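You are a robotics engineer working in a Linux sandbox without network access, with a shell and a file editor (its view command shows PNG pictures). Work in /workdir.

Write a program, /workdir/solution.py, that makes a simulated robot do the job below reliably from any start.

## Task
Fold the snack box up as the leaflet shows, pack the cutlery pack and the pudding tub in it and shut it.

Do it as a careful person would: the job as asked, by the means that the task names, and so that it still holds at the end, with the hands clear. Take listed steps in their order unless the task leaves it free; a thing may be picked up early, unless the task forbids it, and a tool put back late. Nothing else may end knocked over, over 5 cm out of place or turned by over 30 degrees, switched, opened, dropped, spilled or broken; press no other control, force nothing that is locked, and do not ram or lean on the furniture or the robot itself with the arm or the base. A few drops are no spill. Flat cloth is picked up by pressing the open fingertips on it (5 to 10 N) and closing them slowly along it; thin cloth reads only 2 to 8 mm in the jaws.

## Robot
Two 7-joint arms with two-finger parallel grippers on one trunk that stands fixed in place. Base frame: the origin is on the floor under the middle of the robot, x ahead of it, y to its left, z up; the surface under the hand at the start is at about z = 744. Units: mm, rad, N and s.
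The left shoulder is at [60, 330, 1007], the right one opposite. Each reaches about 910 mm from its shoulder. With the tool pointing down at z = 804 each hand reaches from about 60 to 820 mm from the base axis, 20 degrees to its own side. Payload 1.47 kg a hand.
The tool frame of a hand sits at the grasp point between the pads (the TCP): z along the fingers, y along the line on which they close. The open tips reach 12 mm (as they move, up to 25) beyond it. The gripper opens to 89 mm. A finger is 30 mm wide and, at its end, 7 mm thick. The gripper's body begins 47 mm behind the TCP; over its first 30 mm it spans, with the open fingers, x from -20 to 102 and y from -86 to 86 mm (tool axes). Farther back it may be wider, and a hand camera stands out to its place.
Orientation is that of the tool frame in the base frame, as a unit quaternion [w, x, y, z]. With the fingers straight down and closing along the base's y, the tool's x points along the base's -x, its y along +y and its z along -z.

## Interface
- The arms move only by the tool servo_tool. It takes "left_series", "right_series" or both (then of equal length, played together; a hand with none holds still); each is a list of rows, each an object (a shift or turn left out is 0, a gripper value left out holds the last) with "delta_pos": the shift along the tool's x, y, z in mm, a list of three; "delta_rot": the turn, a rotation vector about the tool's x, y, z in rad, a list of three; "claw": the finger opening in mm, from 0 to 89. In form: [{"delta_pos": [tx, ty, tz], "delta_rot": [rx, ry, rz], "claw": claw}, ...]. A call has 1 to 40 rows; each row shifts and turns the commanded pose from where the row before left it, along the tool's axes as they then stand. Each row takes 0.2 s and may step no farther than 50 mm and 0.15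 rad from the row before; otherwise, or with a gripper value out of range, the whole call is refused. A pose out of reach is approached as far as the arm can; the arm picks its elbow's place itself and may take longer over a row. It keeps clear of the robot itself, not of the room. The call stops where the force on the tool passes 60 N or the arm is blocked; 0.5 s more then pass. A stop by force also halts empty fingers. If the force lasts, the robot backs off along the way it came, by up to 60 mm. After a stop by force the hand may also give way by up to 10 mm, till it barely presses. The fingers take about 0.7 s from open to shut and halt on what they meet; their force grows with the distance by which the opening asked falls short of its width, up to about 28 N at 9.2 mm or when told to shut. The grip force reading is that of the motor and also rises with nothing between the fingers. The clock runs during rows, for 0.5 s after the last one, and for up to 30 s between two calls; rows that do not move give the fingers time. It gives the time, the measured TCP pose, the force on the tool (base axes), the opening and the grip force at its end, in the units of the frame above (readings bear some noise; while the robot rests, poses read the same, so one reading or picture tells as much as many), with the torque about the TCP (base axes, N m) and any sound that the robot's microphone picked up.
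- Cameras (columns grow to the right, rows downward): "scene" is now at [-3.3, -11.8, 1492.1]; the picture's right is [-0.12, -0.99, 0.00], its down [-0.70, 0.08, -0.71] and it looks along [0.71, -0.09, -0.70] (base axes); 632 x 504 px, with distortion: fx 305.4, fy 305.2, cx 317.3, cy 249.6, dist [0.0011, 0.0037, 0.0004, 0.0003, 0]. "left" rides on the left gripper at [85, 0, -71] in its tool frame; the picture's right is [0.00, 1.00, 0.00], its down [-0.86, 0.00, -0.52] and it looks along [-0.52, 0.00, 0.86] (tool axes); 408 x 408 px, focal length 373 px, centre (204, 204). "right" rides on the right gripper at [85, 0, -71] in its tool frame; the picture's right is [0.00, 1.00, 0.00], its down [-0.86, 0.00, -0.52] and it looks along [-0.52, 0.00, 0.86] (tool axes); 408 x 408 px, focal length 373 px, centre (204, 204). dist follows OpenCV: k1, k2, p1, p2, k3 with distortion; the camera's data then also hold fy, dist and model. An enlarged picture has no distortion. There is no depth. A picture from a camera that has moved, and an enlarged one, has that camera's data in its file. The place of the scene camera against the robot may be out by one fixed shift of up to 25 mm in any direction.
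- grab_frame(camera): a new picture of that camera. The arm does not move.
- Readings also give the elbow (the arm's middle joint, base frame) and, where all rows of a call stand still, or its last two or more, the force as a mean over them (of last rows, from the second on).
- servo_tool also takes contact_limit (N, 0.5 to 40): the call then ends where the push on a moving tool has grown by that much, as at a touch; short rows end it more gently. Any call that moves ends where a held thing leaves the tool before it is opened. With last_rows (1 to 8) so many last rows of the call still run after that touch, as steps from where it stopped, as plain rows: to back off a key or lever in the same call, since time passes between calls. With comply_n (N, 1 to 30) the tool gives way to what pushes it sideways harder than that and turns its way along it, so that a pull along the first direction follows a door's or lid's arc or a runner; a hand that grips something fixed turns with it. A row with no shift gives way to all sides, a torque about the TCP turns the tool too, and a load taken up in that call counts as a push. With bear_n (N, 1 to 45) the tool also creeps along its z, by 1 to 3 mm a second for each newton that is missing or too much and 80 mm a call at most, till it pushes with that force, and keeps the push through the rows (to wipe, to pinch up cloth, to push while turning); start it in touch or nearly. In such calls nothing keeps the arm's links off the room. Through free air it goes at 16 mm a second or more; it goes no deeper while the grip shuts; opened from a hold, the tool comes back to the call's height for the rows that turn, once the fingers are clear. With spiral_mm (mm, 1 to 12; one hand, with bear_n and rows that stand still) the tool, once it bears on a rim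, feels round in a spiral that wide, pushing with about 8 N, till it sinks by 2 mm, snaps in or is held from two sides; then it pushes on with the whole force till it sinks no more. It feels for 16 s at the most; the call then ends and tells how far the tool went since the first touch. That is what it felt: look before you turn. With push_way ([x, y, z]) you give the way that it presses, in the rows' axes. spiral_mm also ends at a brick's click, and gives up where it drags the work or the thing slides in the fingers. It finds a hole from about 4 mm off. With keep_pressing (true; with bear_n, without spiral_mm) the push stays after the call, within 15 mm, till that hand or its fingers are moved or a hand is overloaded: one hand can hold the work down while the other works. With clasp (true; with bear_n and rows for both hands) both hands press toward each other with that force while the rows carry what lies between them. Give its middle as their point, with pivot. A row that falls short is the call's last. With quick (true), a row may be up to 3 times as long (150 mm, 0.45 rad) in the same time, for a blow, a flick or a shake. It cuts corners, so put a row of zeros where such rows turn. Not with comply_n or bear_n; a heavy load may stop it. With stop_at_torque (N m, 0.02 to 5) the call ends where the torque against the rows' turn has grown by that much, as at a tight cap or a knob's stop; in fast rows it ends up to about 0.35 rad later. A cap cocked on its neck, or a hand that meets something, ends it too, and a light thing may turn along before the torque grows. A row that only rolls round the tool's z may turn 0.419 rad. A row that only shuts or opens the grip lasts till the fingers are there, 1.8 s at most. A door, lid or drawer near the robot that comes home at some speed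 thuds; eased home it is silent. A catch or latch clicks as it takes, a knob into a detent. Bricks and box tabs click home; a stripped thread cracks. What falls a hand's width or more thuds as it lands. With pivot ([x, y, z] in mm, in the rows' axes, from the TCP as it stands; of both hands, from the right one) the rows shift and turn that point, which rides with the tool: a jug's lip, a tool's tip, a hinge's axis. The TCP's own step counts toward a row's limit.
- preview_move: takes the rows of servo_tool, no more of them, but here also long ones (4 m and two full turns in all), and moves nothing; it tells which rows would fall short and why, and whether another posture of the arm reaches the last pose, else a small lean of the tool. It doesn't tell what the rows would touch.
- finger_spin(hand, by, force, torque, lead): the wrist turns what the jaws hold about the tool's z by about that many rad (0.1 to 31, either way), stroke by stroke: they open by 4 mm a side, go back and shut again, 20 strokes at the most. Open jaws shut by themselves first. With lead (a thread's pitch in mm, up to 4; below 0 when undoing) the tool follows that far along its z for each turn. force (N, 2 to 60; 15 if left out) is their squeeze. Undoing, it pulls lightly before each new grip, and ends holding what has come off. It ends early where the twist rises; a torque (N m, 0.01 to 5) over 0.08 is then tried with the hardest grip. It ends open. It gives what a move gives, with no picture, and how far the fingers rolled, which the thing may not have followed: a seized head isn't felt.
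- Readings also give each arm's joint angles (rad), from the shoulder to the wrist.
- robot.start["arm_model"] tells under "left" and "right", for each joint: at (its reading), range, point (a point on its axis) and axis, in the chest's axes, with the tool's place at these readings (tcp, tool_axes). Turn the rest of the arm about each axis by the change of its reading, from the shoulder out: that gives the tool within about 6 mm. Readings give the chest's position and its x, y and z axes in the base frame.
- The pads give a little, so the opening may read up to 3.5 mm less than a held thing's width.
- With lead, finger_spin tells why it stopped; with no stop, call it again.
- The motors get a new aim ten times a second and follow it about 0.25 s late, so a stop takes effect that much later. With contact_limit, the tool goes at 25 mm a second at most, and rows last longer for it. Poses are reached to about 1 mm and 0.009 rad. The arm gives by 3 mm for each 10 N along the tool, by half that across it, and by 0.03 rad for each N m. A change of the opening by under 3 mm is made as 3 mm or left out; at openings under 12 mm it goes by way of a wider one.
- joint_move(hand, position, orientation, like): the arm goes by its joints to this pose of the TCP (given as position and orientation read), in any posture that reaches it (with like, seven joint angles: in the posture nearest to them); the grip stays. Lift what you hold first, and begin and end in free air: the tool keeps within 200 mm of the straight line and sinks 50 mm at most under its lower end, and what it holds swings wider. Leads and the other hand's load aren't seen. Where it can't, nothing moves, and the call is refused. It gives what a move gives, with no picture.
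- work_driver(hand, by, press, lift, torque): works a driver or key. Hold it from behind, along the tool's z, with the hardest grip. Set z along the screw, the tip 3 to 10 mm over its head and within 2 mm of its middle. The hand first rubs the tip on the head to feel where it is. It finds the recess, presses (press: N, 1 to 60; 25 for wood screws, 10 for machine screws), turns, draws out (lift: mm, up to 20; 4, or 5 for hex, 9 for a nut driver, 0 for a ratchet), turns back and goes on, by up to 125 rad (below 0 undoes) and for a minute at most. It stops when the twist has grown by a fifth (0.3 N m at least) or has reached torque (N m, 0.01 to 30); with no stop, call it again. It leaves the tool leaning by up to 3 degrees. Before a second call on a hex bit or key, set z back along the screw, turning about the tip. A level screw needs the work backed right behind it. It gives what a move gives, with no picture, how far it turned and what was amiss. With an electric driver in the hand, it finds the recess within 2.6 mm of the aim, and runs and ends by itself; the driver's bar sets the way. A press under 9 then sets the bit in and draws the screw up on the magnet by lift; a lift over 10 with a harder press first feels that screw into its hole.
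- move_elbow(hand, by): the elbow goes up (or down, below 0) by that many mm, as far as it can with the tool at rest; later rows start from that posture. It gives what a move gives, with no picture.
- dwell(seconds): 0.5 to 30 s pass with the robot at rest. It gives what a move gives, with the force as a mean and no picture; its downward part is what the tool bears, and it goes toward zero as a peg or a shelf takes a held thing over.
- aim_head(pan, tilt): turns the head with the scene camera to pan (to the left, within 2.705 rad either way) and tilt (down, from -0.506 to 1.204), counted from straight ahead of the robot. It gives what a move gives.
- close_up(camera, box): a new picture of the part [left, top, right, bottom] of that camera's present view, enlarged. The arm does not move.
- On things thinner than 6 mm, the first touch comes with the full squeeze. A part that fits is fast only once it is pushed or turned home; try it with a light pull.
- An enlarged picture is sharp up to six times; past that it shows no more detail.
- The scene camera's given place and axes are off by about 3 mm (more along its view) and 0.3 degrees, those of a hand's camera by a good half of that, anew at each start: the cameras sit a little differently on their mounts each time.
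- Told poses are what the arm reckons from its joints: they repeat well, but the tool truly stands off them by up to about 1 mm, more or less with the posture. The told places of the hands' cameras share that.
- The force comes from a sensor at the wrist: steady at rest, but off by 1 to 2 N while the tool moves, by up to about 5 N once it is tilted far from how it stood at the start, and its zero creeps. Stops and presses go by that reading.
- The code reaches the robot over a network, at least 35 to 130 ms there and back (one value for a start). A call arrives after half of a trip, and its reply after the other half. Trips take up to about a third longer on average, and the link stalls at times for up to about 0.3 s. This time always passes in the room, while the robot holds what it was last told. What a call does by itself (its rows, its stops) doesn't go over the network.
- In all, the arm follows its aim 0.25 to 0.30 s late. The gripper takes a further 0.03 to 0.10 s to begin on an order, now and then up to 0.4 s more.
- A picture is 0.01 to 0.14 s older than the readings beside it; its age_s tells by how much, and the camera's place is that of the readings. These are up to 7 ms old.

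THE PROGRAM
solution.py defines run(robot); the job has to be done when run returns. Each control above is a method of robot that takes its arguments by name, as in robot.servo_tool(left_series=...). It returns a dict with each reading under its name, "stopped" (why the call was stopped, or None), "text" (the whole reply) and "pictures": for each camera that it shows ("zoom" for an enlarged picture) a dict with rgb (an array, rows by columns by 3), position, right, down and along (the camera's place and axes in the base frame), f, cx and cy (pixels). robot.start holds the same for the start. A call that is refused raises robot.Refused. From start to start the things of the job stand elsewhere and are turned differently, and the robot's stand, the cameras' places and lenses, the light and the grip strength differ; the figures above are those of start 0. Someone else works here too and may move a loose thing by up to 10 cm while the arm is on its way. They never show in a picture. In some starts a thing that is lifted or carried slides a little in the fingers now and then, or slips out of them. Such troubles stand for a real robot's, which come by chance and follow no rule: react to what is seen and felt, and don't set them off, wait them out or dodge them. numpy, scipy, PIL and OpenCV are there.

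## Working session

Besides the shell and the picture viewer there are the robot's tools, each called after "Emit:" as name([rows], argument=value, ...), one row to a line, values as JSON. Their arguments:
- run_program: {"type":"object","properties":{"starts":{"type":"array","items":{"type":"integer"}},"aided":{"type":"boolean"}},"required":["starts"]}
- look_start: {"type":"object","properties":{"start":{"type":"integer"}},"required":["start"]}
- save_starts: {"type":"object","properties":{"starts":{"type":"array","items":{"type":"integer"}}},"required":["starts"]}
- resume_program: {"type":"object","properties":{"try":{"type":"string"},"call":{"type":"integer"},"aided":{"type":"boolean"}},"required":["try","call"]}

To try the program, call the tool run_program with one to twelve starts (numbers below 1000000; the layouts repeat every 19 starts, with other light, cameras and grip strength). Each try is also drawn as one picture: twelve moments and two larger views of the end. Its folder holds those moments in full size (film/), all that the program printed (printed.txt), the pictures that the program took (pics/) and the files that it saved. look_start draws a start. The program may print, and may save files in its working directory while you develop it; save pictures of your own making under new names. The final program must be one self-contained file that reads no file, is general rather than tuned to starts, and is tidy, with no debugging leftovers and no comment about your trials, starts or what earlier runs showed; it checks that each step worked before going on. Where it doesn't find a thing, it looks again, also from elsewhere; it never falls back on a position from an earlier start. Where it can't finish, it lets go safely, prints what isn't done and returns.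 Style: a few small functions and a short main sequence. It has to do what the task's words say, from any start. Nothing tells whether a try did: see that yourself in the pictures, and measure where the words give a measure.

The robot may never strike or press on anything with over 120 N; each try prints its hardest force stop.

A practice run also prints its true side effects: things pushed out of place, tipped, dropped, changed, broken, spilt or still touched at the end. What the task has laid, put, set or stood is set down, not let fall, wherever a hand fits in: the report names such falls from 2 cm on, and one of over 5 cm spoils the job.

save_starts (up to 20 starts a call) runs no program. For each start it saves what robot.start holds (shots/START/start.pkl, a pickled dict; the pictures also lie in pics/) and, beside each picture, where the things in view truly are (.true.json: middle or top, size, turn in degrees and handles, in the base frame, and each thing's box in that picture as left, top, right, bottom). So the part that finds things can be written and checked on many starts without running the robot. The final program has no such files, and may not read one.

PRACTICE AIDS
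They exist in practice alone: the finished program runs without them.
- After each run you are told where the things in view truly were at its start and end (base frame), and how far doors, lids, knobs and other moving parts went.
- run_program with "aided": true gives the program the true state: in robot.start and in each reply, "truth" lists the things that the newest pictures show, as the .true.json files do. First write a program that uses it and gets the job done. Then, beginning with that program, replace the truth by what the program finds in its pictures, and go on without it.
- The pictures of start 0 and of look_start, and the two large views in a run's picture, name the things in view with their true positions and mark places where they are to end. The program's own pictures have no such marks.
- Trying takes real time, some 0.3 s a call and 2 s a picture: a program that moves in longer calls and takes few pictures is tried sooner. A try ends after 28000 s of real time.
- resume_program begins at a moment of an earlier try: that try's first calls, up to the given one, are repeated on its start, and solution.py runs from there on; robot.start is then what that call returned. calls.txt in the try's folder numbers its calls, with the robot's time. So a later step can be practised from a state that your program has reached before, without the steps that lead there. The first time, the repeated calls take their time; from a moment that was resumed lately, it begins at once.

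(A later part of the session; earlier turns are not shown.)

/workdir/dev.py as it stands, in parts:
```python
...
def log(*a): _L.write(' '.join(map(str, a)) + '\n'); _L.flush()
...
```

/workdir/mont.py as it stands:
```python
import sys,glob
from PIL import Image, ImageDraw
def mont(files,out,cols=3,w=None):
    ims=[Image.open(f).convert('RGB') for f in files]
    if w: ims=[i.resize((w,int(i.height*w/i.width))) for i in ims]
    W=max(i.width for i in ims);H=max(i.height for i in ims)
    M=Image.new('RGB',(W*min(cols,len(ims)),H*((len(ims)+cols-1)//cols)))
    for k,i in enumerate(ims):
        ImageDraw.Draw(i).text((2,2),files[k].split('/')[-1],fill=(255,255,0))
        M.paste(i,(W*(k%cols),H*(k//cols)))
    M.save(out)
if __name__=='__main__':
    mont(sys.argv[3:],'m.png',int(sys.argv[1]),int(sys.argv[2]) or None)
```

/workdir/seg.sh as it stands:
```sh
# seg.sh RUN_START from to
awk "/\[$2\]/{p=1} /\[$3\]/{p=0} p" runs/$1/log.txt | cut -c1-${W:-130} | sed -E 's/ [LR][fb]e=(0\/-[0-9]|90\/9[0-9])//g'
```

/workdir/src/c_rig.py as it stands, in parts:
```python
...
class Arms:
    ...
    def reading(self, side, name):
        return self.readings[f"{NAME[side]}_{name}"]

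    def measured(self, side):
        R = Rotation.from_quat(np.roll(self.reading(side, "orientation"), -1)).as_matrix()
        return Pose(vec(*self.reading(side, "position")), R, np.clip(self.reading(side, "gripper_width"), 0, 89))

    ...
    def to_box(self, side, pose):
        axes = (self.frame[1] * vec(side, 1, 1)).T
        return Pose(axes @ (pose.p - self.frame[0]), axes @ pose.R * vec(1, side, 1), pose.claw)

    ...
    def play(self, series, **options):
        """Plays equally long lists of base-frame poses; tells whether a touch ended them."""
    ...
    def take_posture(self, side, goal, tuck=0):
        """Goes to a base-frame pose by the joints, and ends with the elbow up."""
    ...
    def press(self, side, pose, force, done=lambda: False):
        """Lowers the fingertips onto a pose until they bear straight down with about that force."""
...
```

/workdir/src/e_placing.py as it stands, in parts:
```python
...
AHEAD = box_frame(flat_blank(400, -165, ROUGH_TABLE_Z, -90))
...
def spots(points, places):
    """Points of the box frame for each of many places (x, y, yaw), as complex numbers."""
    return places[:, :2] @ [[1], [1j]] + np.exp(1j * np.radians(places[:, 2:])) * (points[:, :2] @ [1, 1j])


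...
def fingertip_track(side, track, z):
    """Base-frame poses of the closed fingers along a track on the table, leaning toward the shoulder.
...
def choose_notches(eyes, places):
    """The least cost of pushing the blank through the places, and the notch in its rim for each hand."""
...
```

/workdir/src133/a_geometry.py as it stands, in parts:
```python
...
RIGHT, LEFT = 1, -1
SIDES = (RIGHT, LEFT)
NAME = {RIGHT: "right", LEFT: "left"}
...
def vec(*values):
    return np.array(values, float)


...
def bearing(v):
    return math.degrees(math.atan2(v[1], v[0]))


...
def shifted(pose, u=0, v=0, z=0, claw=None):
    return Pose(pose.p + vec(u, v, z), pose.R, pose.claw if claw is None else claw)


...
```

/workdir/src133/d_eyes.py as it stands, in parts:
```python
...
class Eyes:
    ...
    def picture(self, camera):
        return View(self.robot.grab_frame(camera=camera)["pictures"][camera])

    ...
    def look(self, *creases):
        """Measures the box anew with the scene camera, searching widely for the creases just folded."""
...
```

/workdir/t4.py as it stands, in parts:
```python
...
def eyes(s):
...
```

```bash
cd /workdir && cat src/a_geometry.py src/c_rig.py src/i_main.py; cat build.sh; cat dev.py
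```

```text
"""Folds the snack box, packs the cutlery pack and the pudding tub, and shuts the lid.

Lengths are in mm and angles in degrees. The box frame has its origin on the table under the
middle of the base panel, u to the right, v toward the lid and z up. Hand poses are written for
the right hand (side +1) and are mirrored in u for the left hand (side -1).
"""
import itertools
import math
import re
from collections import namedtuple
from contextlib import suppress

import cv2
import numpy as np
from scipy.ndimage import map_coordinates
from scipy.spatial.transform import Rotation

RIGHT, LEFT = 1, -1
SIDES = (RIGHT, LEFT)
NAME = {RIGHT: "right", LEFT: "left"}
X, Y, Z = np.eye(3)


class Setback(Exception):
    """A step did not work out; it may be tried again."""


def require(condition, complaint):
    if not condition:
        raise Setback(complaint)


# ---------------------------------------------------------------- geometry

Pose = namedtuple("Pose", "p R claw")


def vec(*values):
    return np.array(values, float)


def sin(angle):
    return math.sin(math.radians(angle))


def cos(angle):
    return math.cos(math.radians(angle))


def bearing(v):
    return math.degrees(math.atan2(v[1], v[0]))


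def wrap(angle, period=360):
    return (angle + period / 2) % period - period / 2


def rot(axis, angle):
    return cv2.Rodrigues(axis * math.radians(angle))[0]


def turn_between(a, b):
    return Rotation.from_matrix(a.T @ b).as_rotvec()


def upright(camera):
    """Tool axes with the fingers straight down and the hand camera on that bearing."""
    return rot(Z, camera) * vec(1, -1, -1)


def tip_at(point, out=0, front=0, camera=180, claw=0, spot=(0, 0)):
    """The pose that puts a spot (tool x, y) of the fingertips at a point, the hand leaning out and to the front."""
    R = rot(X, front) @ rot(Y, out) @ upright(camera)
    length = math.sqrt(55 ** 2 - (claw / 2 - 9) ** 2) - 29.8
    return Pose(vec(*point) - R @ vec(*spot, length), R, claw)


def turned(pose, pivot, axis, angle):
    Q, pivot = rot(axis, angle), vec(*pivot)
    return Pose(pivot + Q @ (pose.p - pivot), Q @ pose.R, pose.claw)


def shifted(pose, u=0, v=0, z=0, claw=None):
    return Pose(pose.p + vec(u, v, z), pose.R, pose.claw if claw is None else claw)


def drawn_back(pose, distance, claw=None):
    return shifted(pose, *(-distance * pose.R[:, 2]), claw=claw)


def swung_out(pose, distance):
    """The pose moved out and up, with the wrist swung to the front to spare the arm's reach."""
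    pose = shifted(pose, u=distance, z=0.4 * distance)
    return turned(pose, pose.p, Z, -distance / 5)


# ---------------------------------------------------------------- the blank

Panel = namedtuple("Panel", "parent hinge axis outline")
CREASE, SIDE_CREASE, EAR_CREASE = 58.5, 100.85, 98.5
WALL, LID, CARD = 62.2, 114.3, 1.5


def make_panels():
    """The panels of the flat blank, parents first, keyed by name or by (name, side).

    The base and the back wall each turn up from the table about the crease between them.
    """
    def flat(points):
        return np.array([(u, v, CARD / 2) for u, v in points])

    def middle(parent, v, half):
        return Panel(parent, vec(0, v, CARD / 2), np.sign(v) * X, flat(half + [(-a, b) for a, b in half[::-1]]))

    panels = {
        "base": middle(None, CREASE, [(SIDE_CREASE, -CREASE), (SIDE_CREASE, CREASE)])._replace(axis=-X),
        "front": middle("base", -CREASE, [(98.5, -CREASE), (98.5, -120.3)]),
        "back": middle(None, CREASE, [(98.5, CREASE), (98.5, 120.7)]),
        "lid": middle("back", 120.7, [(93, 120.7), (93, 235)]),
        "flap": middle("lid", 235, [(88.5, 235), (88.5, 276), (81, 288), (70, 292.3)]),
    }
    ear = [(EAR_CREASE, 120.3), (130, 116.5), (153, 103.5), (153, 63), (EAR_CREASE, 61)]
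    for side in SIDES:
        for name, parent, outline in (
                ("front ear", "front", [(u, -v) for u, v in ear]),
                ("back ear", "back", ear),
                ("outer", "base", [(SIDE_CREASE, -59), (162.9, -59), (162.9, 59), (SIDE_CREASE, 59)]),
                ("top", ("outer", side), [(162.9, -56.5), (167.7, -56.5), (167.7, 56.5), (162.9, 56.5)]),
                ("inner", ("top", side), [(167.7, -56.5), (229, -53.5), (229, 53.5), (167.7, 56.5)]),
                ("wing", "lid", [(93, 123), (108.5, 125.5), (120.5, 134), (146.7, 171.5), (146.7, 211.5), (93, 231)])):
            points = flat([(side * u, v) for u, v in outline])
            panels[name, side] = Panel(parent, points[0], -side * Y, points)
    return panels


PANELS = make_panels()
PLACE = ("x", "y", "yaw")


def flat_blank(x, y, z, yaw):
    """A state of the box: its place on the table, its apparent size and the angle of every crease."""
    return {"x": x, "y": y, "z": z, "yaw": yaw, "size": 1.0, **dict.fromkeys(PANELS, 0.0)}


def place_of(box):
    return vec(box["x"], box["y"], wrap(box["yaw"] + 90) - 90)


def box_frame(box):
    return vec(box["x"], box["y"], box["z"]), rot(Z, box["yaw"])


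def outlines(box):
    """The outline of every panel in the base frame."""
    origin, R = box_frame(box)
    frames, result = {None: (origin, R * box["size"])}, {}
    for key, panel in PANELS.items():
        origin, R = frames[panel.parent]
        Q = R @ rot(panel.axis, max(box[key], 0))
        frames[key] = origin + (R - Q) @ panel.hinge, Q
        result[key] = frames[key][0] + panel.outline @ Q.T
    return result


# ---------------------------------------------------------------- moving

SHOULDER = {side: vec(60, -330 * side, 1007) for side in SIDES}
WRIST = 225
PARK = tip_at((290, -40, 200), out=15, camera=90, claw=30)


def lean_and_roll(R, side):
    """Splits tool axes into a lean and a camera bearing that never crosses the wrist's end stop."""
    axis = np.cross(-Z, R[:, 2])
    size = np.linalg.norm(axis)
    lean = axis * math.degrees(math.atan2(size, -R[2, 2])) / max(size, 1e-9)
    return vec(*lean[:2], 35 * side + wrap(bearing(rot(lean, -1) @ R[:, 0]) - 35 * side))


def between(side, start, goal, step, turn):
    """Evenly spaced poses from start to goal, at most step mm and turn degrees apart."""
    a, b = lean_and_roll(start.R, side), lean_and_roll(goal.R, side)
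    swing = np.linalg.norm((b - a)[:2]) + abs(b[2] - a[2])
    count = math.ceil(max(np.linalg.norm(goal.p - start.p) / step, swing / turn, 1))
    for share in np.arange(1, count + 1) / count:
        *lean, roll = a + (b - a) * share
        yield Pose(start.p + (goal.p - start.p) * share, rot(vec(*lean, 0), 1) @ upright(roll), goal.claw)


def servo_row(start, goal):
    return {"delta_pos": (start.R.T @ (goal.p - start.p)).tolist(),
            "delta_rot": turn_between(start.R, goal.R).tolist(), "claw": float(goal.claw)}


class Arms:
    """Both arms. Poses and forces are given in the box frame, mirrored for the left hand."""

    def __init__(self, robot, frame):
        self.robot, self.frame, self.readings, self.clicks = robot, frame, robot.start, 0
        self.aim = {side: self.measured(side) for side in SIDES}

    def call(self, tool, **arguments):
        self.readings = getattr(self.robot, tool)(**arguments)
        self.clicks += str(self.readings.get("heard")).count("click")
        return self.readings["stopped"]

    def reading(self, side, name):
        return self.readings[f"{NAME[side]}_{name}"]

    def measured(self, side):
        R = Rotation.from_quat(np.roll(self.reading(side, "orientation"), -1)).as_matrix()
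        return Pose(vec(*self.reading(side, "position")), R, np.clip(self.reading(side, "gripper_width"), 0, 89))

    def to_base(self, side, pose):
        axes = self.frame[1] * vec(side, 1, 1)
        return Pose(self.frame[0] + axes @ pose.p, axes @ pose.R * vec(1, side, 1), pose.claw)

    def to_box(self, side, pose):
        axes = (self.frame[1] * vec(side, 1, 1)).T
        return Pose(axes @ (pose.p - self.frame[0]), axes @ pose.R * vec(1, side, 1), pose.claw)

    def pose(self, side):
        return self.to_box(side, self.measured(side))

    def force(self, side):
        return vec(*self.reading(side, "wrist_force")) @ self.frame[1] * vec(side, 1, 1)

    def upper_arm(self, side):
        """Points that enclose the arm from the shoulder to the elbow."""
        corners = vec(*itertools.product((-100, 100), repeat=3))
        return np.vstack([SHOULDER[side] + corners, self.reading(side, "elbow") + corners])

    def play(self, series, **options):
        """Plays equally long lists of base-frame poses; tells whether a touch ended them."""
        while all(series.values()):
            rows = {f"{NAME[side]}_series": list(map(servo_row, [self.aim[side], *poses], poses[:40]))
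                    for side, poses in series.items()}
            stopped = self.call("servo_tool", **rows, **options)
            if stopped:
                self.aim = {side: self.measured(side) for side in SIDES}
                return stopped
            self.aim.update({side: poses[:40][-1] for side, poses in series.items()})
            series = {side: poses[40:] for side, poses in series.items()}
        for side in series:
            if np.linalg.norm(self.measured(side).p - self.aim[side].p) > 25:
                self.aim[side] = self.measured(side)
                return f"the {NAME[side]} hand fell short"
        return None

    def waypoints(self, side, goals, step, turn):
        return [pose for a, b in zip([self.aim[side], *goals], goals) for pose in between(side, a, b, step, turn)]

    def move(self, side, *path, step=40, turn=8):
        """Moves one hand through the poses; goes on after card has sprung off the fingers or the arm has lagged."""
        goals, other = [self.to_base(side, pose) for pose in path], self.aim[-side]
        for _ in range(3):
            goals = self.waypoints(side, goals, step, turn)
            stopped = self.play({side: goals})
            if not stopped:
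                return
            if "left the tool" in stopped:
                self.play({-side: [other]})
                goals = goals[int(re.search(r"\d+|$", stopped).group() or 1) - 1:]
            elif "fell short" in stopped and np.linalg.norm(goals[-1].p - self.aim[side].p) < 90:
                goals = goals[-1:]
            else:
                break
        raise Setback(stopped)

    def approach(self, side, *path):
        """Moves through free air and takes out the error that is left at the end."""
        self.move(side, *path, path[-1])
        self.aim[side] = self.measured(side)

    def grip(self, side, claw):
        self.play({side: [self.aim[side]._replace(claw=claw)]})
        return self.reading(side, "gripper_width")

    def wait(self, seconds):
        self.call("dwell", seconds=seconds)

    def parking(self, side):
        """A pose beside the box, not so near the robot that the elbow would stick out behind."""
        pose = self.to_base(side, PARK)
        return self.to_box(side, shifted(pose, max(0, 410 - pose.p[0])))

    def park(self, side, *path):
        self.move(side, *path, self.parking(side))
        self.rest(side)

    def rest(self, side):
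        """Takes the posture from which the folds begin; reaching far, the left elbow is tucked in lest it swing out."""
        pose = self.to_base(side, self.parking(side))
        reach = np.linalg.norm((drawn_back(pose, WRIST).p - SHOULDER[side])[:2])
        self.take_posture(side, pose, tuck=np.interp(reach, (460, 540), (0, 35)) if side == LEFT else 0)

    def take_posture(self, side, goal, tuck=0):
        """Goes to a base-frame pose by the joints, and ends with the elbow up."""
        ahead = bearing(drawn_back(goal, WRIST).p - SHOULDER[side])
        roll = side * (ahead - lean_and_roll(goal.R, side)[2])
        like = np.radians([side * ahead + tuck, 10, -tuck, 120, tuck / 2, 50, roll])
        stopped = self.call("joint_move", hand=NAME[side], position=goal.p.tolist(), like=like.tolist(),
                            orientation=np.roll(Rotation.from_matrix(goal.R).as_quat(), 1).tolist())
        self.aim[side] = self.measured(side)
        require(not stopped, stopped)

    def feel_way(self, side, *path, step=4):
        """Moves slowly through the poses; tells whether the hand met something on the way."""
        goals = [self.to_base(side, pose) for pose in path]
        return self.play({side: self.waypoints(side, goals, step, 2)}, contact_limit=5)

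    def press(self, side, pose, force, done=lambda: False):
        """Lowers the fingertips onto a pose until they bear straight down with about that force."""
        self.approach(side, shifted(pose, u=15, z=60), shifted(pose, z=14))
        zero, offset = self.force(side), vec(0, 0, 3)
        while self.pose(side).p[2] > pose.p[2] - 8 and offset[2] > -45:
            self.move(side, shifted(pose, *offset), step=4)
            error = self.force(side) - zero - force * Z
            if error[2] > -0.15 * force or done():
                return
            offset += np.clip(0.5 * error, -4, 4)
        raise Setback("there was nothing to press on")

    def lift_off(self, side):
        clear = shifted(self.pose(side), z=12, claw=self.aim[side].claw)
        self.move(side, clear, step=6)
        self.park(side, shifted(clear, u=30, z=100))

    def let_go(self):
        """Frees both hands from whatever they touch and parks them, as far as the arms can."""
        self.aim = {side: self.measured(side) for side in SIDES}
        for side in SIDES:
            with suppress(Setback, self.robot.Refused):
                self.grip(side, min(self.aim[side].claw + 14, 89))
                self.move(side, drawn_back(self.pose(side), 70), step=10)
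        for side in SIDES:
            with suppress(self.robot.Refused):
                self.call("move_elbow", hand=NAME[side], by=100)
            with suppress(Setback, self.robot.Refused):
                here = self.pose(side)
                self.move(side, shifted(here, z=max(0, PARK.p[2] - here.p[2])), self.parking(side))
            with suppress(Setback, self.robot.Refused):
                self.rest(side)


# ---------------------------------------------------------------- the job

STEPS = (
    ("find the blank", survey),
    ("find the table's height", feel_table),
    ("raise the front wall", fold_front_wall),
    ("slide the blank within easy reach", bring_in_reach),
    ("break the back crease", start_back_wall),
    ("raise the back wall", fold_back_wall),
    ("slide the blank in front of the robot", tow),
    ("turn the left ears in", raise_side, LEFT),
    ("turn the right ears in", raise_side, RIGHT),
    ("lock the right wall", roll_side, RIGHT),
    ("lock the left wall", roll_side, LEFT),
    ("pack the cutlery pack", pack, PACK),
    ("make room for the tub", make_room),
    ("pack the pudding tub", pack, TUB),
    ("fold the tuck flap", fold_flap),
    ("fold the right wing", fold_wing, RIGHT),
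    ("fold the left wing", fold_wing, LEFT),
    ("shut the lid", shut_lid),
)


def attempt(arms, eyes, name, step, *details):
    """Tries a step up to five times, letting go and looking again after each setback."""
    for earlier in range(5):
        try:
            if earlier and eyes.box:
                eyes.look()
            step(arms, eyes, *details)
            return True
        except (Setback, arms.robot.Refused) as setback:
            print(f"Trying to {name}: {setback}.")
            arms.let_go()
    return False


def run(robot):
    arms = Arms(robot, AHEAD)
    eyes = Eyes(robot, arms)
    for index, step in enumerate(STEPS):
        if not attempt(arms, eyes, *step):
            print("Not done:", ", ".join(name for name, *_ in STEPS[index:]))
            return
    print("The snack box is folded, packed and shut.")
# usage: build.sh UNTIL [RUN STEP]   (extra.py appended if present)
cat src/[a-y]_*.py dev.py > solution.py
echo "UNTIL = ${1:-99}" >> solution.py
if [ -n "$2" ]; then echo "RESUME = '$(cat runs/$2/state$3.txt)'" >> solution.py; grep "\[$3\]" runs/$2/log.txt; fi
[ -f extra.py ] && cat extra.py >> solution.py
python3 -m pyflakes solution.py 2>/dev/null | grep undefined; python3 -c "import solution"


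# ================= DEV
import pickle, base64, traceback, sys, builtins
def unit(v): return v / np.linalg.norm(v)
_L = open('log.txt', 'w')
def log(*a): _L.write(' '.join(map(str, a)) + '\n'); _L.flush()
def print(*a): builtins.print(*a); log('!!', str(a[0]).split(': ', 1)[-1][:50])
TN = {'front wall': 'front', 'back wall': 'back', 'lid': 'lid', 'tuck flap': 'flap'}
for _s in SIDES:
    for _a, _b in (('outer wall', 'outer'), ('wall top', 'top'), ('inner wall', 'inner'), ('front ear', 'front ear'), ('back ear', 'back ear'), ('lid wing', 'wing')):
        TN[NAME[_s] + ' ' + _a] = (_b, _s)
def short(k): return k if isinstance(k, str) else NAME[k[1]][0].upper() + ''.join(w[0] for w in k[0].split())
class Spy:
    def __init__(s, r, n=0): s.r = r; s.start = r.start; s.Refused = r.Refused; s.n = n; s.T = {}; s.t = 0
    def __getattr__(s, name):
        def f(**k):
            s.n += 1; s.z = s.__dict__.get('z', 0) + (name == 'close_up'); o = getattr(s.r, name)(**k); s.t = o.get('t', s.t)
            if 'truth' in o: s.T = {t['name'].replace('snack box ', ''): t for t in o['truth']}
            if o.get('stopped') and 'contact_limit' not in k: log('  stop#%d' % s.n, where(), o['stopped'][:90], *([np.round(o['left_joint angles'], 1), np.round(o['left_elbow'])] if 'left hand): the arm' in o['stopped'] else []))
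            if o.get('heard'): log('  heard#%d' % s.n, where(), o['heard'].replace('click, click', 'CC'), [round(o[h + '_wrist_force'][2]) for h in NAME.values()])
            return o
        return f
def where():
    f = sys._getframe(2)
    while f.f_code.co_name in vars(Arms): f = f.f_back
    return f'{f.f_code.co_name}+{f.f_lineno - f.f_code.co_firstlineno}'
def true_place(T):
    K = {'front wall': (0, -58.5), 'back wall': (0, 58.5), 'left outer wall': (-100.85, 0), 'right outer wall': (100.85, 0)}
    b = T['snack box']; a = [(0, 0)]; w = [b['centre'][:2]]
    for n, k in K.items():
        if n in T:
            u = (vec(*T[n]['pivot']) - b['centre']) @ rot(Z, b['yaw'])
            a.append((abs(k[0]) * np.sign(u[0]), k[1])); w.append(T[n]['pivot'][:2])
    if len(a) < 2: return vec(*b['centre'][:2], b['yaw'])
    a = np.array(a) @ [1, 1j]; w = np.array(w) @ [1, 1j]
    e = np.sum((w - w.mean()) * np.conj(a - a.mean())); e /= abs(e); o = w.mean() - e * a.mean()
    return vec(o.real, o.imag, math.degrees(np.angle(e)))
def report(e):
    T = e.robot.T
    if T and e.box['inner', LEFT] > 80 and 'tuck flap' not in T: e.close_up(outlines(e.box)['flap']); T = e.robot.T = {**T, **e.robot.T}
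    o = '  box %.0f %.0f %.1f' % tuple(place_of(e.box))
    if 'snack box' in T: o += ' err %.1f %.1f %.1f z%.1f' % (*wrap(place_of(e.box) - true_place(T)), e.box['z'] + .75 - T['snack box']['centre'][2])
    for n, k in TN.items():
        t = T.get(n, {}).get('now')
        if k in e.loose or (t is not None and abs(t - e.box[k]) > 4): o += ' %s=%.0f' % (short(k), e.box[k]) + ('/%.0f' % t if t is not None else '')
    if o[:18] != SAID.get('o', '')[:18] or '=' in o and o[-12:] != SAID['o'][-12:]: log(o)
    SAID['o'] = o
_look = Eyes.look
LOOKS = []
def look(s, *a, **k):
    b = dict(s.box); r = _look(s, *a, **k); report(s)
    LOOKS.append((s.robot.z, b, a, list(s.loose), dict(s.bias), s.robot.T)); pickle.dump(LOOKS, open('looks.pkl', 'wb')); return r
Eyes.look = look
_glance = Eyes.glance
def glance(s, *a):
    r = _glance(s, *a)
    if 'straight' in where(): log('  back %.1f' % r['back'], s.robot.T.get('back wall', {}).get('now'))
    return r
Eyes.glance = glance
_route = route
def route(eyes, b): r = _route(eyes, b); log('  route to', b.round(), len(r), choose_notches(eyes, r)[1][:, 1], (clearance(eyes) < 8).sum()); return r
_pib = place_in_box
def place_in_box(a, e, t):
    r = _pib(a, e, t); T = e.robot.T.get(t.name)
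    if r or T: log('  in box', r and np.round(r), T and np.round((T['centre'] - a.frame[0]) @ a.frame[1]), T and round(wrap(T['yaw'] - e.box['yaw'], 180)))
    return r
_la = lid_angle
def lid_angle(a, e): r = _la(a, e); log('  lid seen', r, e.robot.T.get('lid', {}).get('now')); return r
SAID = {}
def peek(tag='', pic=False):
    a, e = CUR
    if pic: e.close_up(box_frame(e.box)[0] + 170 * vec(X, Y, -X * .7, -Y, Z))
    o = '   ' + str(tag)
    for s in SIDES: o += ' %s F%s' % (NAME[s][0], ','.join('%.1f' % x for x in a.force(s)))
    for n, k in TN.items():
        t = e.robot.T.get(n, {}).get('now')
        if t is not None and abs(t - SAID.get(k, 0)) > 1.9: SAID[k] = t; o += ' %s=%.0f' % (short(k), t)
    log(o)
_call = Arms.call; VERBOSE = (); PICS = HPICS = ()
def call(s, tool, **k):
    r = _call(s, tool, **k); w = where()
    if 'left_elbow' in s.readings and hasattr(CUR[1], 'table'):
        t = CUR[1].table[:, :2]; a, b = map(np.array, sorted(t[np.argsort(-t[:, 1])[:2]].tolist())); u = unit(b - a)
        g = round((s.readings['left_elbow'][:2] - a) @ vec(u[1], -u[0])); G = SAID.setdefault('gap', {}); G[w] = min(G.get(w, 999), g)
    if tool == 'joint_move' and 'J' in VERBOSE: log('  J', k['hand'], np.round(k['like'], 1), np.round(s.readings[k['hand'] + '_joint angles'], 1), s.readings[k['hand'] + '_elbow'])
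    if w.split('+')[0] in VERBOSE or w in VERBOSE:
        o = '#%d +%s' % (s.robot.n, w.split('+')[1])
        for h in SIDES:
            if NAME[h] + '_series' in k:
                p = s.pose(h); o += ' %s@%s' % (NAME[h][0], ','.join('%.1f' % x for x in p.p + p.R[:, 2] * (math.sqrt(55 ** 2 - (p.claw / 2 - 9) ** 2) - 29.8)))
                o += ' w%.1f/%.0fN' % (p.claw, s.reading(h, 'grasp_force'))
                if w in HPICS: CUR[1].picture(NAME[h])
        if 'E' in VERBOSE: o += ' E%s J%s' % (np.round(s.reading(LEFT, 'elbow')), np.round(s.reading(LEFT, 'joint angles'), 1))
        peek(o, w in PICS)
    return r
Arms.call = call
_play = Arms.play
def play(s, series, **k):
    want = {h: p[-1] for h, p in series.items()}; r = _play(s, series, **k)
    if r and 'fell short' in r:
        for h in want: log('  short#%d' % s.robot.n, where(), np.round(s.to_box(h, want[h]).p), np.round(s.pose(h).p), np.round(s.reading(h, 'joint angles'), 1), np.round(s.reading(h, 'elbow')), np.round(s.force(h)), s.readings['text'][:150].split('\n')[0])
    return r
Arms.play = play
_gl = grip_lightly
def grip_lightly(a, side, t):
    _gl(a, side, t); log('  grip %.1f>%.1f' % (a.aim[side].claw, a.pose(side).claw), np.round(SAID.pop('sq', [])[-5:], 1), 'Fz %.2f' % a.force(side)[2]); SAID['t'] = t
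_sq = squeeze
def squeeze(a, side):
    r = _sq(a, side); SAID.setdefault('sq', []).append(r)
    if 'grip_l' not in where():
        o = '  squeeze %.2f Fz %.2f' % (r, a.force(side)[2])
        if a.robot.T:
            CUR[1].picture(NAME[side]); T = a.robot.T.get(SAID['t'].name); p = a.measured(side)
            if T: o += ' at %s' % np.round((T['centre'] - p.p) @ a.frame[1])
        log(o)
    return r
SHIFT = 0
def noop(a, e): pass
STEPS = STEPS[:2] + (("-", noop),) + STEPS[2:]
RESUME = None; UNTIL = 99
def run(robot):
    global CUR
    first = 0; spy = Spy(robot); arms = Arms(spy, AHEAD); eyes = Eyes(spy, arms); CUR = arms, eyes
    def plain(o): return {k: (type(v).__name__, vars(v)) if isinstance(v, (View, Palette)) else v for k, v in vars(o).items() if k not in ('robot', 'arms')}
    if RESUME:
        import zlib
        first, spy.n, arms.frame, d = pickle.loads(zlib.decompress(base64.b64decode(RESUME)))
        first += SHIFT
        for k, v in d.items():
            if k in ('scene', 'palette'): o = object.__new__(globals()[v[0]]); vars(o).update(v[1]); v = o
            setattr(eyes, k, v)
        if 'size' in eyes.bias:
            q = eyes.biased(eyes.box, 1); eyes.bias.update(zip('xyz', eyes.scene.position + (box_frame(q)[0] - eyes.scene.position) / q['size'] - box_frame(eyes.box)[0])); del eyes.bias['size']
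    for i, step in list(enumerate(STEPS))[first:UNTIL + 1]:
        log('#%d t=%.0f [%d] %s' % (spy.n, spy.t, i, step[0]))
        if i:
            import zlib
            d = plain(eyes); d['scene'] = ('View', {**d['scene'][1], 'rgb': np.zeros(eyes.scene.rgb.shape, np.uint8)})
            d['depth'] = d['depth'].round(); d['room'] = d['room'].round()
            open('state%d.txt' % i, 'wb').write(base64.b64encode(zlib.compress(pickle.dumps((i, spy.n, arms.frame, d)))))
        try: ok = attempt(arms, eyes, *step)
        except Exception: log(traceback.format_exc()[-500:]); return
        if i in (4,): report(eyes); log('  bias', {k: round(float(v), 1) for k, v in eyes.bias.items()})
        if not ok: log('GAVE UP'); return
    log('END #%d t=%.0f' % (spy.n, spy.t), *['%s=%d' % x for x in sorted(SAID.get('gap', {}).items(), key=lambda x: x[1])[:3]])
```

```bash
cd /workdir && cat runs/133_start104/log.txt | cut -c1-220 | head -50; echo; cat runs/131_start85/log.txt | cut -c1-200 | head -30; cat push.py | head -60; cat t24.py; cat ld.py; cat dr.sh
```

```text
#0 t=0 [0] find the blank
#5 t=8 [1] find the table's height
#17 t=35 [2] -
#17 t=35 [3] raise the front wall
  box 439 -170 -30.8 err 0.1 0.5 0.2 z0.5
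  route to [ 340. -190.  -90.] 53 [ 70. 131.] 0
  box 427 -173 -36.3 err -0.1 1.2 0.2 z0.5
  box 430 -174 -38.0 err -0.1 0.4 0.2 z0.5
  route to [ 340. -190.  -90.] 47 [ 70. 131.] 0
  box 416 -178 -44.4 err -0.0 0.4 0.1 z0.5
  stop#59 drag+10 stopped in row 10 (left hand): the force on the tool passed its limit at 78 N (the reading
!! stopped in row 10 (left hand): the force on the to
  box 414 -178 -46.0 err 0.2 0.6 -0.0 z0.5
  box 414 -179 -46.1 err 0.3 0.2 -0.1 z0.5
  route to [ 340. -190.  -90.] 39 [ 70. 131.] 0
  box 398 -181 -54.1 err 0.3 -0.3 -0.0 z0.5
  box 373 -179 -67.8 err 0.1 0.8 0.1 z0.5
  box 347 -165 -80.6 err 0.0 -0.3 0.2 z0.5
  box 338 -157 -85.3 err 0.3 -0.1 0.1 z0.5
  box 335 -154 -87.0 err -0.6 -0.3 0.0 z0.5
  stop#121 fold_front_wall+16 stopped in row 4 (right hand): the held thing left the tool; the commanded pose is now the
  box 334 -155 -87.0 err -1.3 -0.3 -0.1 z0.5 front=90 Rfe=0/-9 Lfe=0/-9
#126 t=209 [4] slide the blank within easy reach
  short#134 take_front_wall+3 [ 54. -63.  41.] [ 55. -63. 100.] [-0.2 -0.8  0.4  3.1  1.1  1.  -2.3] [-112. -264. 1241.] [ 0. -0.  0.] t: 220.6
  short#135 take_front_wall+3 [ 54. -63.  41.] [ 55. -63. 100.] [-0.2 -0.8  0.4  3.1  1.1  1.  -2.3] [-112. -264. 1241.] [ 0. -0.  0.] t: 221.3
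  short#136 take_front_wall+3 [ 54. -63.  41.] [ 55. -63. 100.] [-0.2 -0.8  0.4  3.1  1.1  1.  -2.3] [-112. -264. 1241.] [ 0. -0. -0.] t: 222.1
!! the right hand fell short.
  short#155 take_front_wall+3 [ 54. -63.  41.] [ 54. -63. 101.] [-0.2 -0.8  0.5  3.1  1.1  1.  -2.2] [-113. -263. 1239.] [0. 0. 0.] t: 248.8
  short#156 take_front_wall+3 [ 54. -63.  41.] [ 54. -63. 101.] [-0.2 -0.8  0.5  3.1  1.1  1.  -2.2] [-113. -263. 1239.] [0. 0. 0.] t: 249.6
  short#157 take_front_wall+3 [ 54. -63.  41.] [ 54. -63. 101.] [-0.2 -0.8  0.5  3.1  1.1  1.  -2.2] [-113. -263. 1239.] [ 0. -0.  0.] t: 250.4
!! the right hand fell short.
  short#176 take_front_wall+3 [ 54. -63.  41.] [ 54. -63. 100.] [-0.2 -0.8  0.4  3.1  1.1  1.  -2.2] [-112. -270. 1242.] [0. 0. 0.] t: 277.1
  short#177 take_front_wall+3 [ 54. -63.  41.] [ 54. -63. 100.] [-0.2 -0.8  0.4  3.1  1.1  1.  -2.2] [-112. -270. 1242.] [0. 0. 0.] t: 277.9
  short#178 take_front_wall+3 [ 54. -63.  41.] [ 54. -63. 100.] [-0.2 -0.8  0.4  3.1  1.1  1.  -2.2] [-112. -270. 1242.] [0. 0. 0.] t: 278.6
!! the right hand fell short.
  short#197 take_front_wall+3 [ 54. -63.  41.] [ 55. -62. 100.] [-0.2 -0.8  0.4  3.1  1.1  1.  -2.2] [-111. -264. 1242.] [0. 0. 0.] t: 305.7
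  short#198 take_front_wall+3 [ 54. -63.  41.] [ 55. -62. 100.] [-0.2 -0.8  0.4  3.1  1.1  1.  -2.2] [-111. -264. 1242.] [0. 0. 0.] t: 306.4
  short#199 take_front_wall+3 [ 54. -63.  41.] [ 55. -62. 100.] [-0.2 -0.8  0.4  3.1  1.1  1.  -2.2] [-111. -264. 1242.] [0. 0. 0.] t: 307.2
!! the right hand fell short.
  box 334 -154 -87.0 err -1.6 -0.0 -0.1 z0.5 Rfe=0/-9 Lfe=0/-9
  box 334 -155 -87.0 err -1.6 -0.4 0.0 z0.5 Rfe=0/-9 Lfe=0/-9
  short#218 take_front_wall+3 [ 54. -63.  41.] [ 54. -62. 101.] [-0.3 -0.8  0.5  3.1  1.1  1.  -2.3] [-111. -262. 1241.] [ 0. -0.  0.] t: 334.3
  short#219 take_front_wall+3 [ 54. -63.  41.] [ 54. -62. 101.] [-0.3 -0.8  0.5  3.1  1.1  1.  -2.3] [-111. -262. 1241.] [0. 0. 0.] t: 335.1
  short#220 take_front_wall+3 [ 54. -63.  41.] [ 54. -62. 101.] [-0.3 -0.8  0.5  3.1  1.1  1.  -2.3] [-111. -262. 1241.] [0. 0. 0.] t: 335.9
!! the right hand fell short.
  bias {'x': -3.0, 'y': -2.8, 'yaw': 0.0, 'z': 12.6}
GAVE UP

#0 t=0 [0] find the blank
#5 t=8 [1] find the table's height
#17 t=36 [2] -
#17 t=36 [3] raise the front wall
  box 439 -170 -30.8
  route to [ 352. -175.  -85.] 48 [ 70. 131.] 0
  box 427 -172 -38.0
  box 404 -173 -51.4
  box 391 -174 -62.0
  box 390 -176 -64.0
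  box 389 -176 -64.1
  route to [ 352. -175.  -85.] 20 [70. 70.] 0
  box 374 -175 -71.7
  box 357 -176 -82.8
  box 353 -173 -84.5
rms, eyes, *step)
              ~~~~~~~^^^^^^^^^^^^^^^^^^^
  File "solution.py", line 1448, in attempt
    step(arms, eyes, *details)
    ~~~~^^^^^^^^^^^^^^^^^^^^^^
  File "solution.py", line 942, in fold_front_wall
    slide_to_edge(arms, eyes)
    ~~~~~~~~~~~~~^^^^^^^^^^^^
  File "solution.py", line 833, in slide_to_edge
    return get_ready(arms, eyes)
  File "solution.py", line 1610, in get_ready
    def get_ready(a,e): raise SystemError
                        ^^^^^^^^^^^^^^^^^
SystemError

from ld import *
from scipy.ndimage import distance_transform_edt as edt, gaussian_filter
M=filled((800,800),[(p.outline[:,:2]+400)[:,::-1] for p in PANELS.values()])
M=cv2.morphologyEx(M,cv2.MORPH_CLOSE,np.ones((5,5),np.uint8))
D=gaussian_filter(edt(1-M)-edt(M),1); G=np.gradient(D); P=np.argwhere(M)-400; C=complex(*P.mean(0)); RHO=np.abs(P@[1,1j]-C).mean()
def simulate(place,tracks,mu=0.5,r=6):
    e=np.exp(1j*np.radians(place[2])); c=complex(*place[:2])+e*C
    T=np.array(tracks).T; T=np.vstack([np.linspace(a,b,4,endpoint=False) for a,b in zip(T,T[1:])]); prev=[(f-c)/e+C for f in T[0]]
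    for row in T:
        for it in range(4):
            for k,f in enumerate(row):
                q=(f-c)/e+C; i,j=int(round(q.real))+400,int(round(q.imag))+400
                if not(0<=i<800 and 0<=j<800): continue
                n=complex(G[0][i,j],G[1][i,j]); d=D[i,j]+((q-complex(i-400,j-400))*n.conjugate()).real-r
                if d<0 and abs(n)>.1:
                    n/=abs(n); arm=q-C; sl=((q-prev[k])/n).imag; F=-n+1j*n*np.clip(sl/-d,-mu,mu)
                    w=(arm.conjugate()*F).imag/RHO**2; v=F+1j*w*arm; s=d/min((v/n).real,-.3)
                    c+=s*F*e; e*=np.exp(1j*w*s)
        prev=[(f-c)/e+C for f in row]
    o=c-e*C; return vec(o.real,o.imag,wrap(np.degrees(np.angle(e))+90)-90)
def sim_drag(places,pair,**k):
    tr=[np.append(t,t[-1]+vec(4,7,10)*np.exp(1j*np.angle(t[-1]-t[-2]))) for t in spots(pair,places).T]
    return simulate(places[0],tr,**k)
if __name__=='__main__':
  import re
  for d in sorted(glob.glob('runs/125_*')):
    r=d[5:]; e=state(r,3); R=route(e,best_place(e,at_edge)); n=choose_notches(e,R)
    L=open(d+'/log.txt').read().split('[4]')[0]; m=re.search(r'route.*\n  box (\S+ \S+ \S+)',L)
    print(r,R[0].round(),R[-1],n[:,1],sim_drag(R,n).round(),m and m.group(1))
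from push import *
import pickle,os,sys
from multiprocessing import Pool
if not os.path.exists('lay19.pkl'):
    S={}
    for d in sorted(glob.glob('runs/0[789]?_*')+glob.glob('runs/11[58]_*')+glob.glob('runs/12[25]_*'))[::-1]:
        n=int(d.split('start')[1]); s=n%19
        if s in S or n==88: continue
        try: e=state(d[5:],2); assert 'z' in e.bias
        except Exception: continue
        S[s]={k:vars(e)[k] for k in('box','bias','room','depth')}
    pickle.dump(S,open('lay19.pkl','wb'))
S=pickle.load(open('lay19.pkl','rb'))
class A:pass
def job(a):
    s,r=a; e=Eyes(None,None); vars(e).update(S[s]); e.box=dict(e.box); e.box.update(zip(PLACE,place_of(e.box)+(len(sys.argv)>1)*np.random.RandomState(s+100*len(sys.argv)).uniform(-1,1,3)*(30,50,45))); o=[]; free=rim(e)[clearance(e)>30]; worst=[99]
    def drag_(arms,eyes,places):
        n=choose_notches(e,places)[1]; e.got=sim_drag(places,n,mu=.3,r=r); o.append('%d/%d:%d(%d)'%(*n[:,1],len(places),np.linalg.norm((e.got-places[-1])*(1,1,3))))
        worst.append(sample(e,e.room,free,places+np.linspace(0,1,len(places))[:,None]*(e.got-places[-1])).min())
    g=slide_to_edge.__globals__; g.update(drag=drag_,overview=lambda *a:0,get_ready=lambda *a:0); e.look=lambda:e.box.update(zip(PLACE,e.got))
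    p=place_of(e.box)
    try: slide_to_edge(None,e)
    except Setback: o.append('FAIL')
    return '%d r%s yaw%d gap%d '%(s,r,p[2],min(worst))+' '.join(o)
R=Pool(4).map(job,[(s,r) for s in sorted(S) for r in (2,5)])
for a,b in zip(R[::2],R[1::2]): print(a,'|',b.split(' ',3)[3])
import glob,json
from PIL import Image
exec(''.join(open(f).read() for f in sorted(glob.glob('src/[a-y]_*.py'))))
def pic(f):
    d=json.load(open(f[:-4]+'.json')); d['rgb']=np.array(Image.open(f).convert('RGB')); return d
def state(run,step):
    import pickle,zlib,base64
    d=pickle.loads(zlib.decompress(base64.b64decode(open(f'runs/{run}/state{step}.txt').read())))[3]
    e=Eyes(None,None); vars(e).update(d); return e
def planim(e,marks):
    im=np.zeros((*e.room.shape,3),np.uint8); im[e.depth>0]=(40,90,40); im[e.room<0]=200
    for p,col in zip(marks,((0,150,255),(255,255,0),(255,0,255))):
        z=(spots(rim(e),p[None]+place_of(e.bias))[0]+1000j)/5; im[z.real.astype(int),z.imag.astype(int)]=col
    return im[20:200,40:300][::-1,::-1].copy()
def pal(run,step):
    e=state(run,step); p=object.__new__(Palette); vars(p).update(e.palette[1]); e.palette=p; return e
N=${1:-$(ls runs | tail -1 | cut -d_ -f1)}; for d in runs/${N}_*; do echo $d; sh seg.sh ${d#runs/} 3 4 | sed 's/ err.*//' | awk '/route/{if(r)print r,b; r=$0} /^  box/{b=$0} END{print r,b}'; done
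```

```bash
cd /workdir && ls runs | tail -40; ls runs/133_start104 runs/133_start104/pics | head -70
```

```text
122_start67
123_start39
124_start42
125_start39
125_start78
125_start79
125_start80
125_start81
125_start83
125_start84
125_start85
125_start87
125_start88
126_start81
127_start81
127_start83
127_start88
127_start89
127_start93
128_start93
129_start85
129_start93
130_start85
130_start87
130_start93
131_start84
131_start85
131_start93
132_start101
132_start105
132_start109
132_start110
132_start111
132_start113
132_start95
132_start96
133_start101
133_start104
133_start106
133_start98
runs/133_start104:
calls.txt
film
film.png
log.txt
looks.pkl
pics
printed.txt
solution.py
state1.txt
state2.txt
state3.txt
state4.txt

runs/133_start104/pics:
000_left.json
000_left.png
000_right.json
000_right.png
000_scene.json
000_scene.png
005_scene.json
005_scene.png
006_scene.json
006_scene.png
012_scene.json
012_scene.png
013_scene.json
013_scene.png
015_right.json
015_right.png
018_right.json
018_right.png
020_zoom.json
020_zoom.png
024_zoom.json
024_zoom.png
025_scene.json
025_scene.png
043_zoom.json
043_zoom.png
044_zoom.json
044_zoom.png
046_zoom.json
046_zoom.png
047_zoom.json
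047_zoom.png
052_zoom.json
052_zoom.png
069_zoom.json
069_zoom.png
070_zoom.json
070_zoom.png
086_zoom.json
086_zoom.png
089_zoom.json
089_zoom.png
090_scene.json
090_scene.png
105_zoom.json
105_zoom.png
106_zoom.json
106_zoom.png
109_zoom.json
109_zoom.png
110_zoom.json
110_zoom.png
112_zoom.json
112_zoom.png
113_zoom.json
```

```bash
cd /workdir && P=runs/133_start104/pics; python3 mont.py 3 520 $P/025_scene.png $P/043_zoom.png $P/044_zoom.png $P/046_zoom.png $P/069_zoom.png $P/086_zoom.png; sed -n 50,62p runs/133_start104/calls.txt | cut -c1-260
```

```text
50 78.7 s servo_tool
51 80.3 s joint_move
52 82.1 s servo_tool
53 83.3 s servo_tool
54 84.3 s servo_tool
55 85.2 s servo_tool
56 88.2 s servo_tool
57 88.3 s close_up
58 88.5 s close_up
59 91.0 s servo_tool
60 92.0 s servo_tool
61 94.2 s servo_tool
62 95.2 s servo_tool
```

View /workdir/m.png

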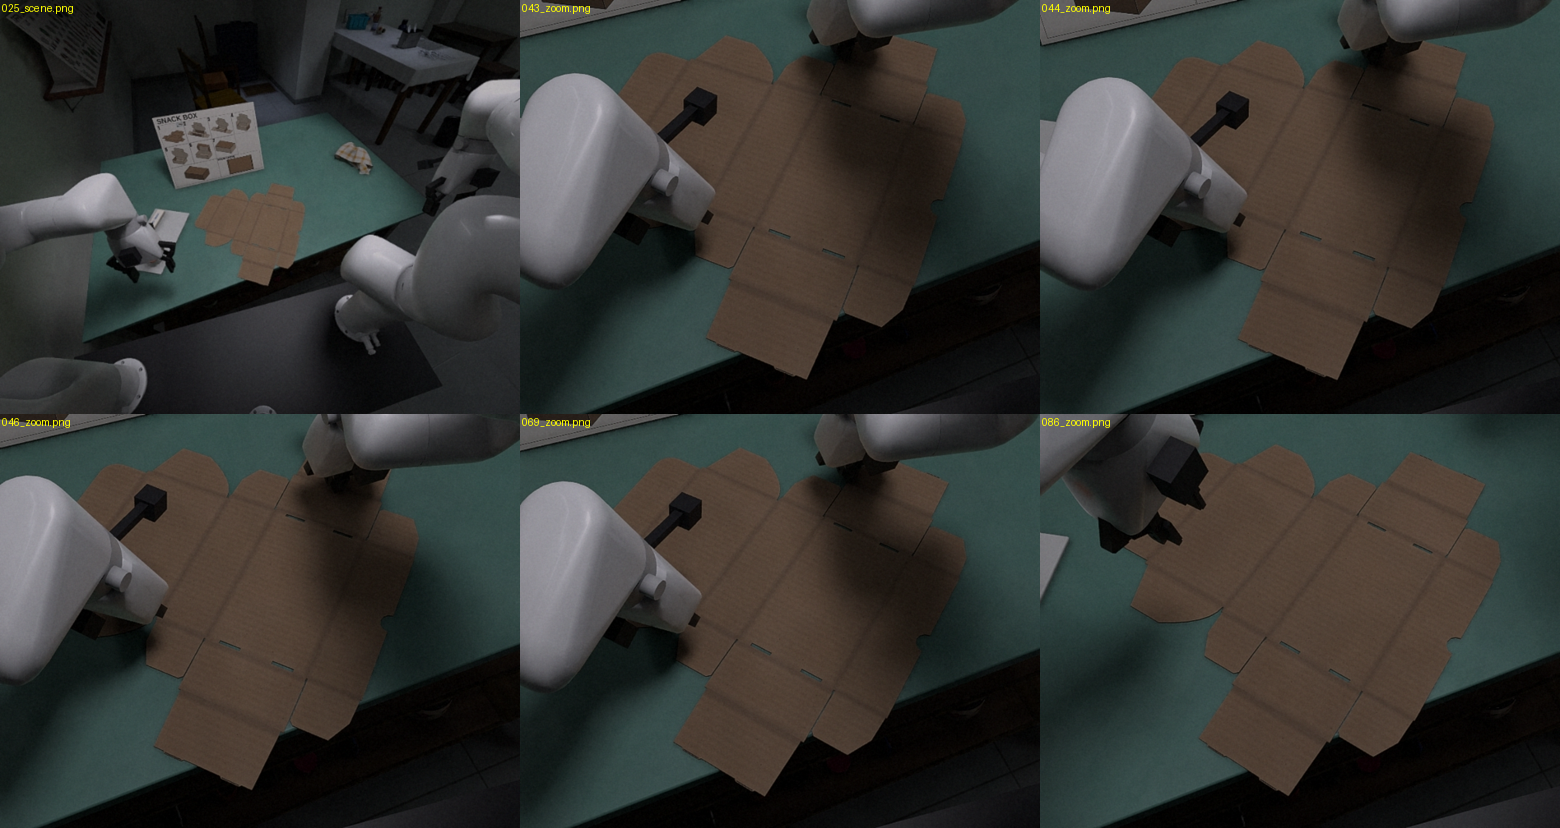

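```bash
cd /workdir && cat > extra.py <<'EOF'
def drag(arms, eyes, places):
    arms.frame, series = AHEAD, {}
    for side, track in zip(SIDES, spots(choose_notches(eyes, places)[1], places).T):
        overrun = track[-1] + vec(4, 7, 10) * np.exp(1j * np.angle(track[-1] - track[-2]))
        poses = fingertip_track(side, np.append(track, overrun), eyes.box["z"])
        log('  ', NAME[side], np.round(track[[0, 12, -1]]), 'lean', [round(math.degrees(math.acos(-p.R[2,2]))) for p in (poses[0], poses[12], poses[-1])], 'bearing', round(bearing(-poses[0].R[:,2])), 'move', round(np.degrees(np.angle(track[5]-track[0]))))
        arms.take_posture(side, shifted(poses[0], z=140))
        arms.press(side, arms.to_box(side, poses[0]), 11)
        series[side] = [shifted(pose, z=arms.aim[side].p[2] - poses[0].p[2]) for pose in poses]
    def st(k):
        o = '   %d' % k
        for s in SIDES:
            m = arms.measured(s); tip = m.p + m.R @ vec(-15, 0, 24.46); a = arms.aim[s]; at = a.p + a.R @ vec(-15, 0, 24.46)
            o += ' %s z%.1f lag%s F%s' % (NAME[s][0], tip[2] - eyes.box['z'], np.round(at - tip, 1), np.round(arms.reading(s, 'wrist_force')))
        log(o, np.round(arms.reading(LEFT, 'joint angles'), 1))
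    st(-1)
    for done in range(0, 27, 3):
        stopped = arms.play({side: series[side][done:done + 3] for side in SIDES})
        st(done)
        if stopped: break
        if done % 6 == 3: eyes.look(); eyes.picture('left'); eyes.picture('right')
    raise SystemError
EOF
sh build.sh 3 133_start104 3
```

```text
#17 t=35 [3] raise the front wall
```

Emit:
resume_program(try="133_start104", call=17, aided=true)

```text
start 104: the program ran to its end; ended at 68 s after 39 calls; force stops 0; side effects: snack box left dust is still touched; snack box right side is still touched; picture: runs/134_start104/film.png
truly, at the start (base frame, mm): snack box middle [439.0, -170.0, 742.0], turned -31.0 degrees; cutlery pack middle [537.0, 278.0, 758.0], turned 154.0 degrees; snack box inside top [441.0, -166.0, 743.0], turned -31.0 degrees; pudding tub middle [401.0, 256.0, 767.0], turned 66.0 degrees; snack box back wall middle [485.0, -93.0, 742.0], turned to -0.0 degrees (shut 90.0, open 0.0); snack box front wall middle [393.0, -247.0, 742.0], turned to 0.0 degrees (shut 90.0, open 0.0); snack box left outer wall middle [326.0, -102.0, 742.0], turned to -0.0 degrees (shut 90.0, open 0.0); snack box left back ear middle [377.0, -31.0, 742.0], turned to 0.0 degrees (shut 90.0, open 0.0); white kitchen board middle [489.0, 255.0, 745.0], turned 66.0 degrees; snack box right outer wall middle [553.0, -237.0, 742.0], turned to -0.0 degrees (shut 90.0, open 0.0); snack box left front ear middle [287.0, -182.0, 742.0], turned to -0.0 degrees (shut 90.0, open 0.0); snack box left lid wing middle [431.0, 44.0, 742.0], turned to 0.0 degrees (shut 90.0, open 0.0); snack box right back ear middle [591.0, -158.0, 742.0], turned to 0.0 degrees (shut 90.0, open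 0.0); snack box left wall top middle [297.0, -85.0, 742.0], turned to -0.0 degrees (shut 90.0, open 0.0); snack box lid middle [530.0, -17.0, 742.0], turned to 0.0 degrees (shut 90.0, open 0.0); snack box right front ear middle [501.0, -309.0, 742.0], turned to -0.0 degrees (shut 90.0, open 0.0)
truly, at the end (base frame, mm): snack box middle [426.0, -176.0, 742.0], turned -39.0 degrees; cutlery pack middle [537.0, 278.0, 758.0], turned 154.0 degrees; snack box inside top [428.0, -173.0, 743.0], turned -39.0 degrees; pudding tub middle [401.0, 256.0, 767.0], turned 66.0 degrees; snack box right wall top middle [553.0, -281.0, 742.0], turned to 0.3 degrees (shut 90.0, open 0.0); snack box right outer wall middle [528.0, -260.0, 742.0], turned to -0.1 degrees (shut 90.0, open 0.0); snack box right inner wall middle [579.0, -302.0, 743.0], turned to 0.2 degrees (shut 90.0, open 0.0); snack box left lid wing middle [450.0, 37.0, 742.0], turned to 0.0 degrees (shut 90.0, open 0.0); snack box left back ear middle [386.0, -29.0, 742.0], turned to 0.1 degrees (shut 90.0, open 0.0); snack box right front ear middle [466.0, -323.0, 742.0], turned to 0.0 degrees (shut 90.0, open 0.0); snack box right back ear middle [578.0, -187.0, 742.0], turned to 0.0 degrees (shut 90.0, open 0.0); snack box lid middle [539.0, -38.0, 742.0], turned to 0.0 degrees (shut 90.0, open 0.0); snack box back wall middle [483.0, -106.0, 742.0], turned to -0.0 degrees (shut 90.0, open 0.0); snack box left outer wall middle [324.0, -92.0, 742.0], turned to 0.0 degrees (shut 90.0, open 0.0); snack box tuck flap middle [593.0, 28.0, 742.0], turned to -0.0 degrees (shut 90.0, open 0.0); snack box left wall top middle [298.0, -71.0, 742.0], turned to -0.0 degrees (shut 90.0, open 0.0)
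truly, parts that move: snack box back wall turns from 90 (shut) to 0 (open) degrees: -0 at the start, -0 to -0 on the way, -0 at the end; snack box front wall turns from 90 (shut) to 0 (open) degrees: 0 at the start, 0 to 0 on the way, 0 at the end; snack box left outer wall turns from 90 (shut) to 0 (open) degrees: -0 at the start, -0 to -0 on the way, 0 at the end; snack box left back ear turns from 90 (shut) to 0 (open) degrees: 0 at the start, 0 to 0.1 on the way, 0.1 at the end; snack box right outer wall turns from 90 (shut) to 0 (open) degrees: -0 at the start, -0.1 to -0 on the way, -0.1 at the end; snack box left front ear turns from 90 (shut) to 0 (open) degrees: -0 at the start, -0 to -0 on the way, -0 at the end; snack box left lid wing turns from 90 (shut) to 0 (open) degrees: 0 at the start, -0.2 to 0 on the way, 0 at the end; snack box right back ear turns from 90 (shut) to 0 (open) degrees: 0 at the start, 0 to 0 on the way, 0 at the end
```

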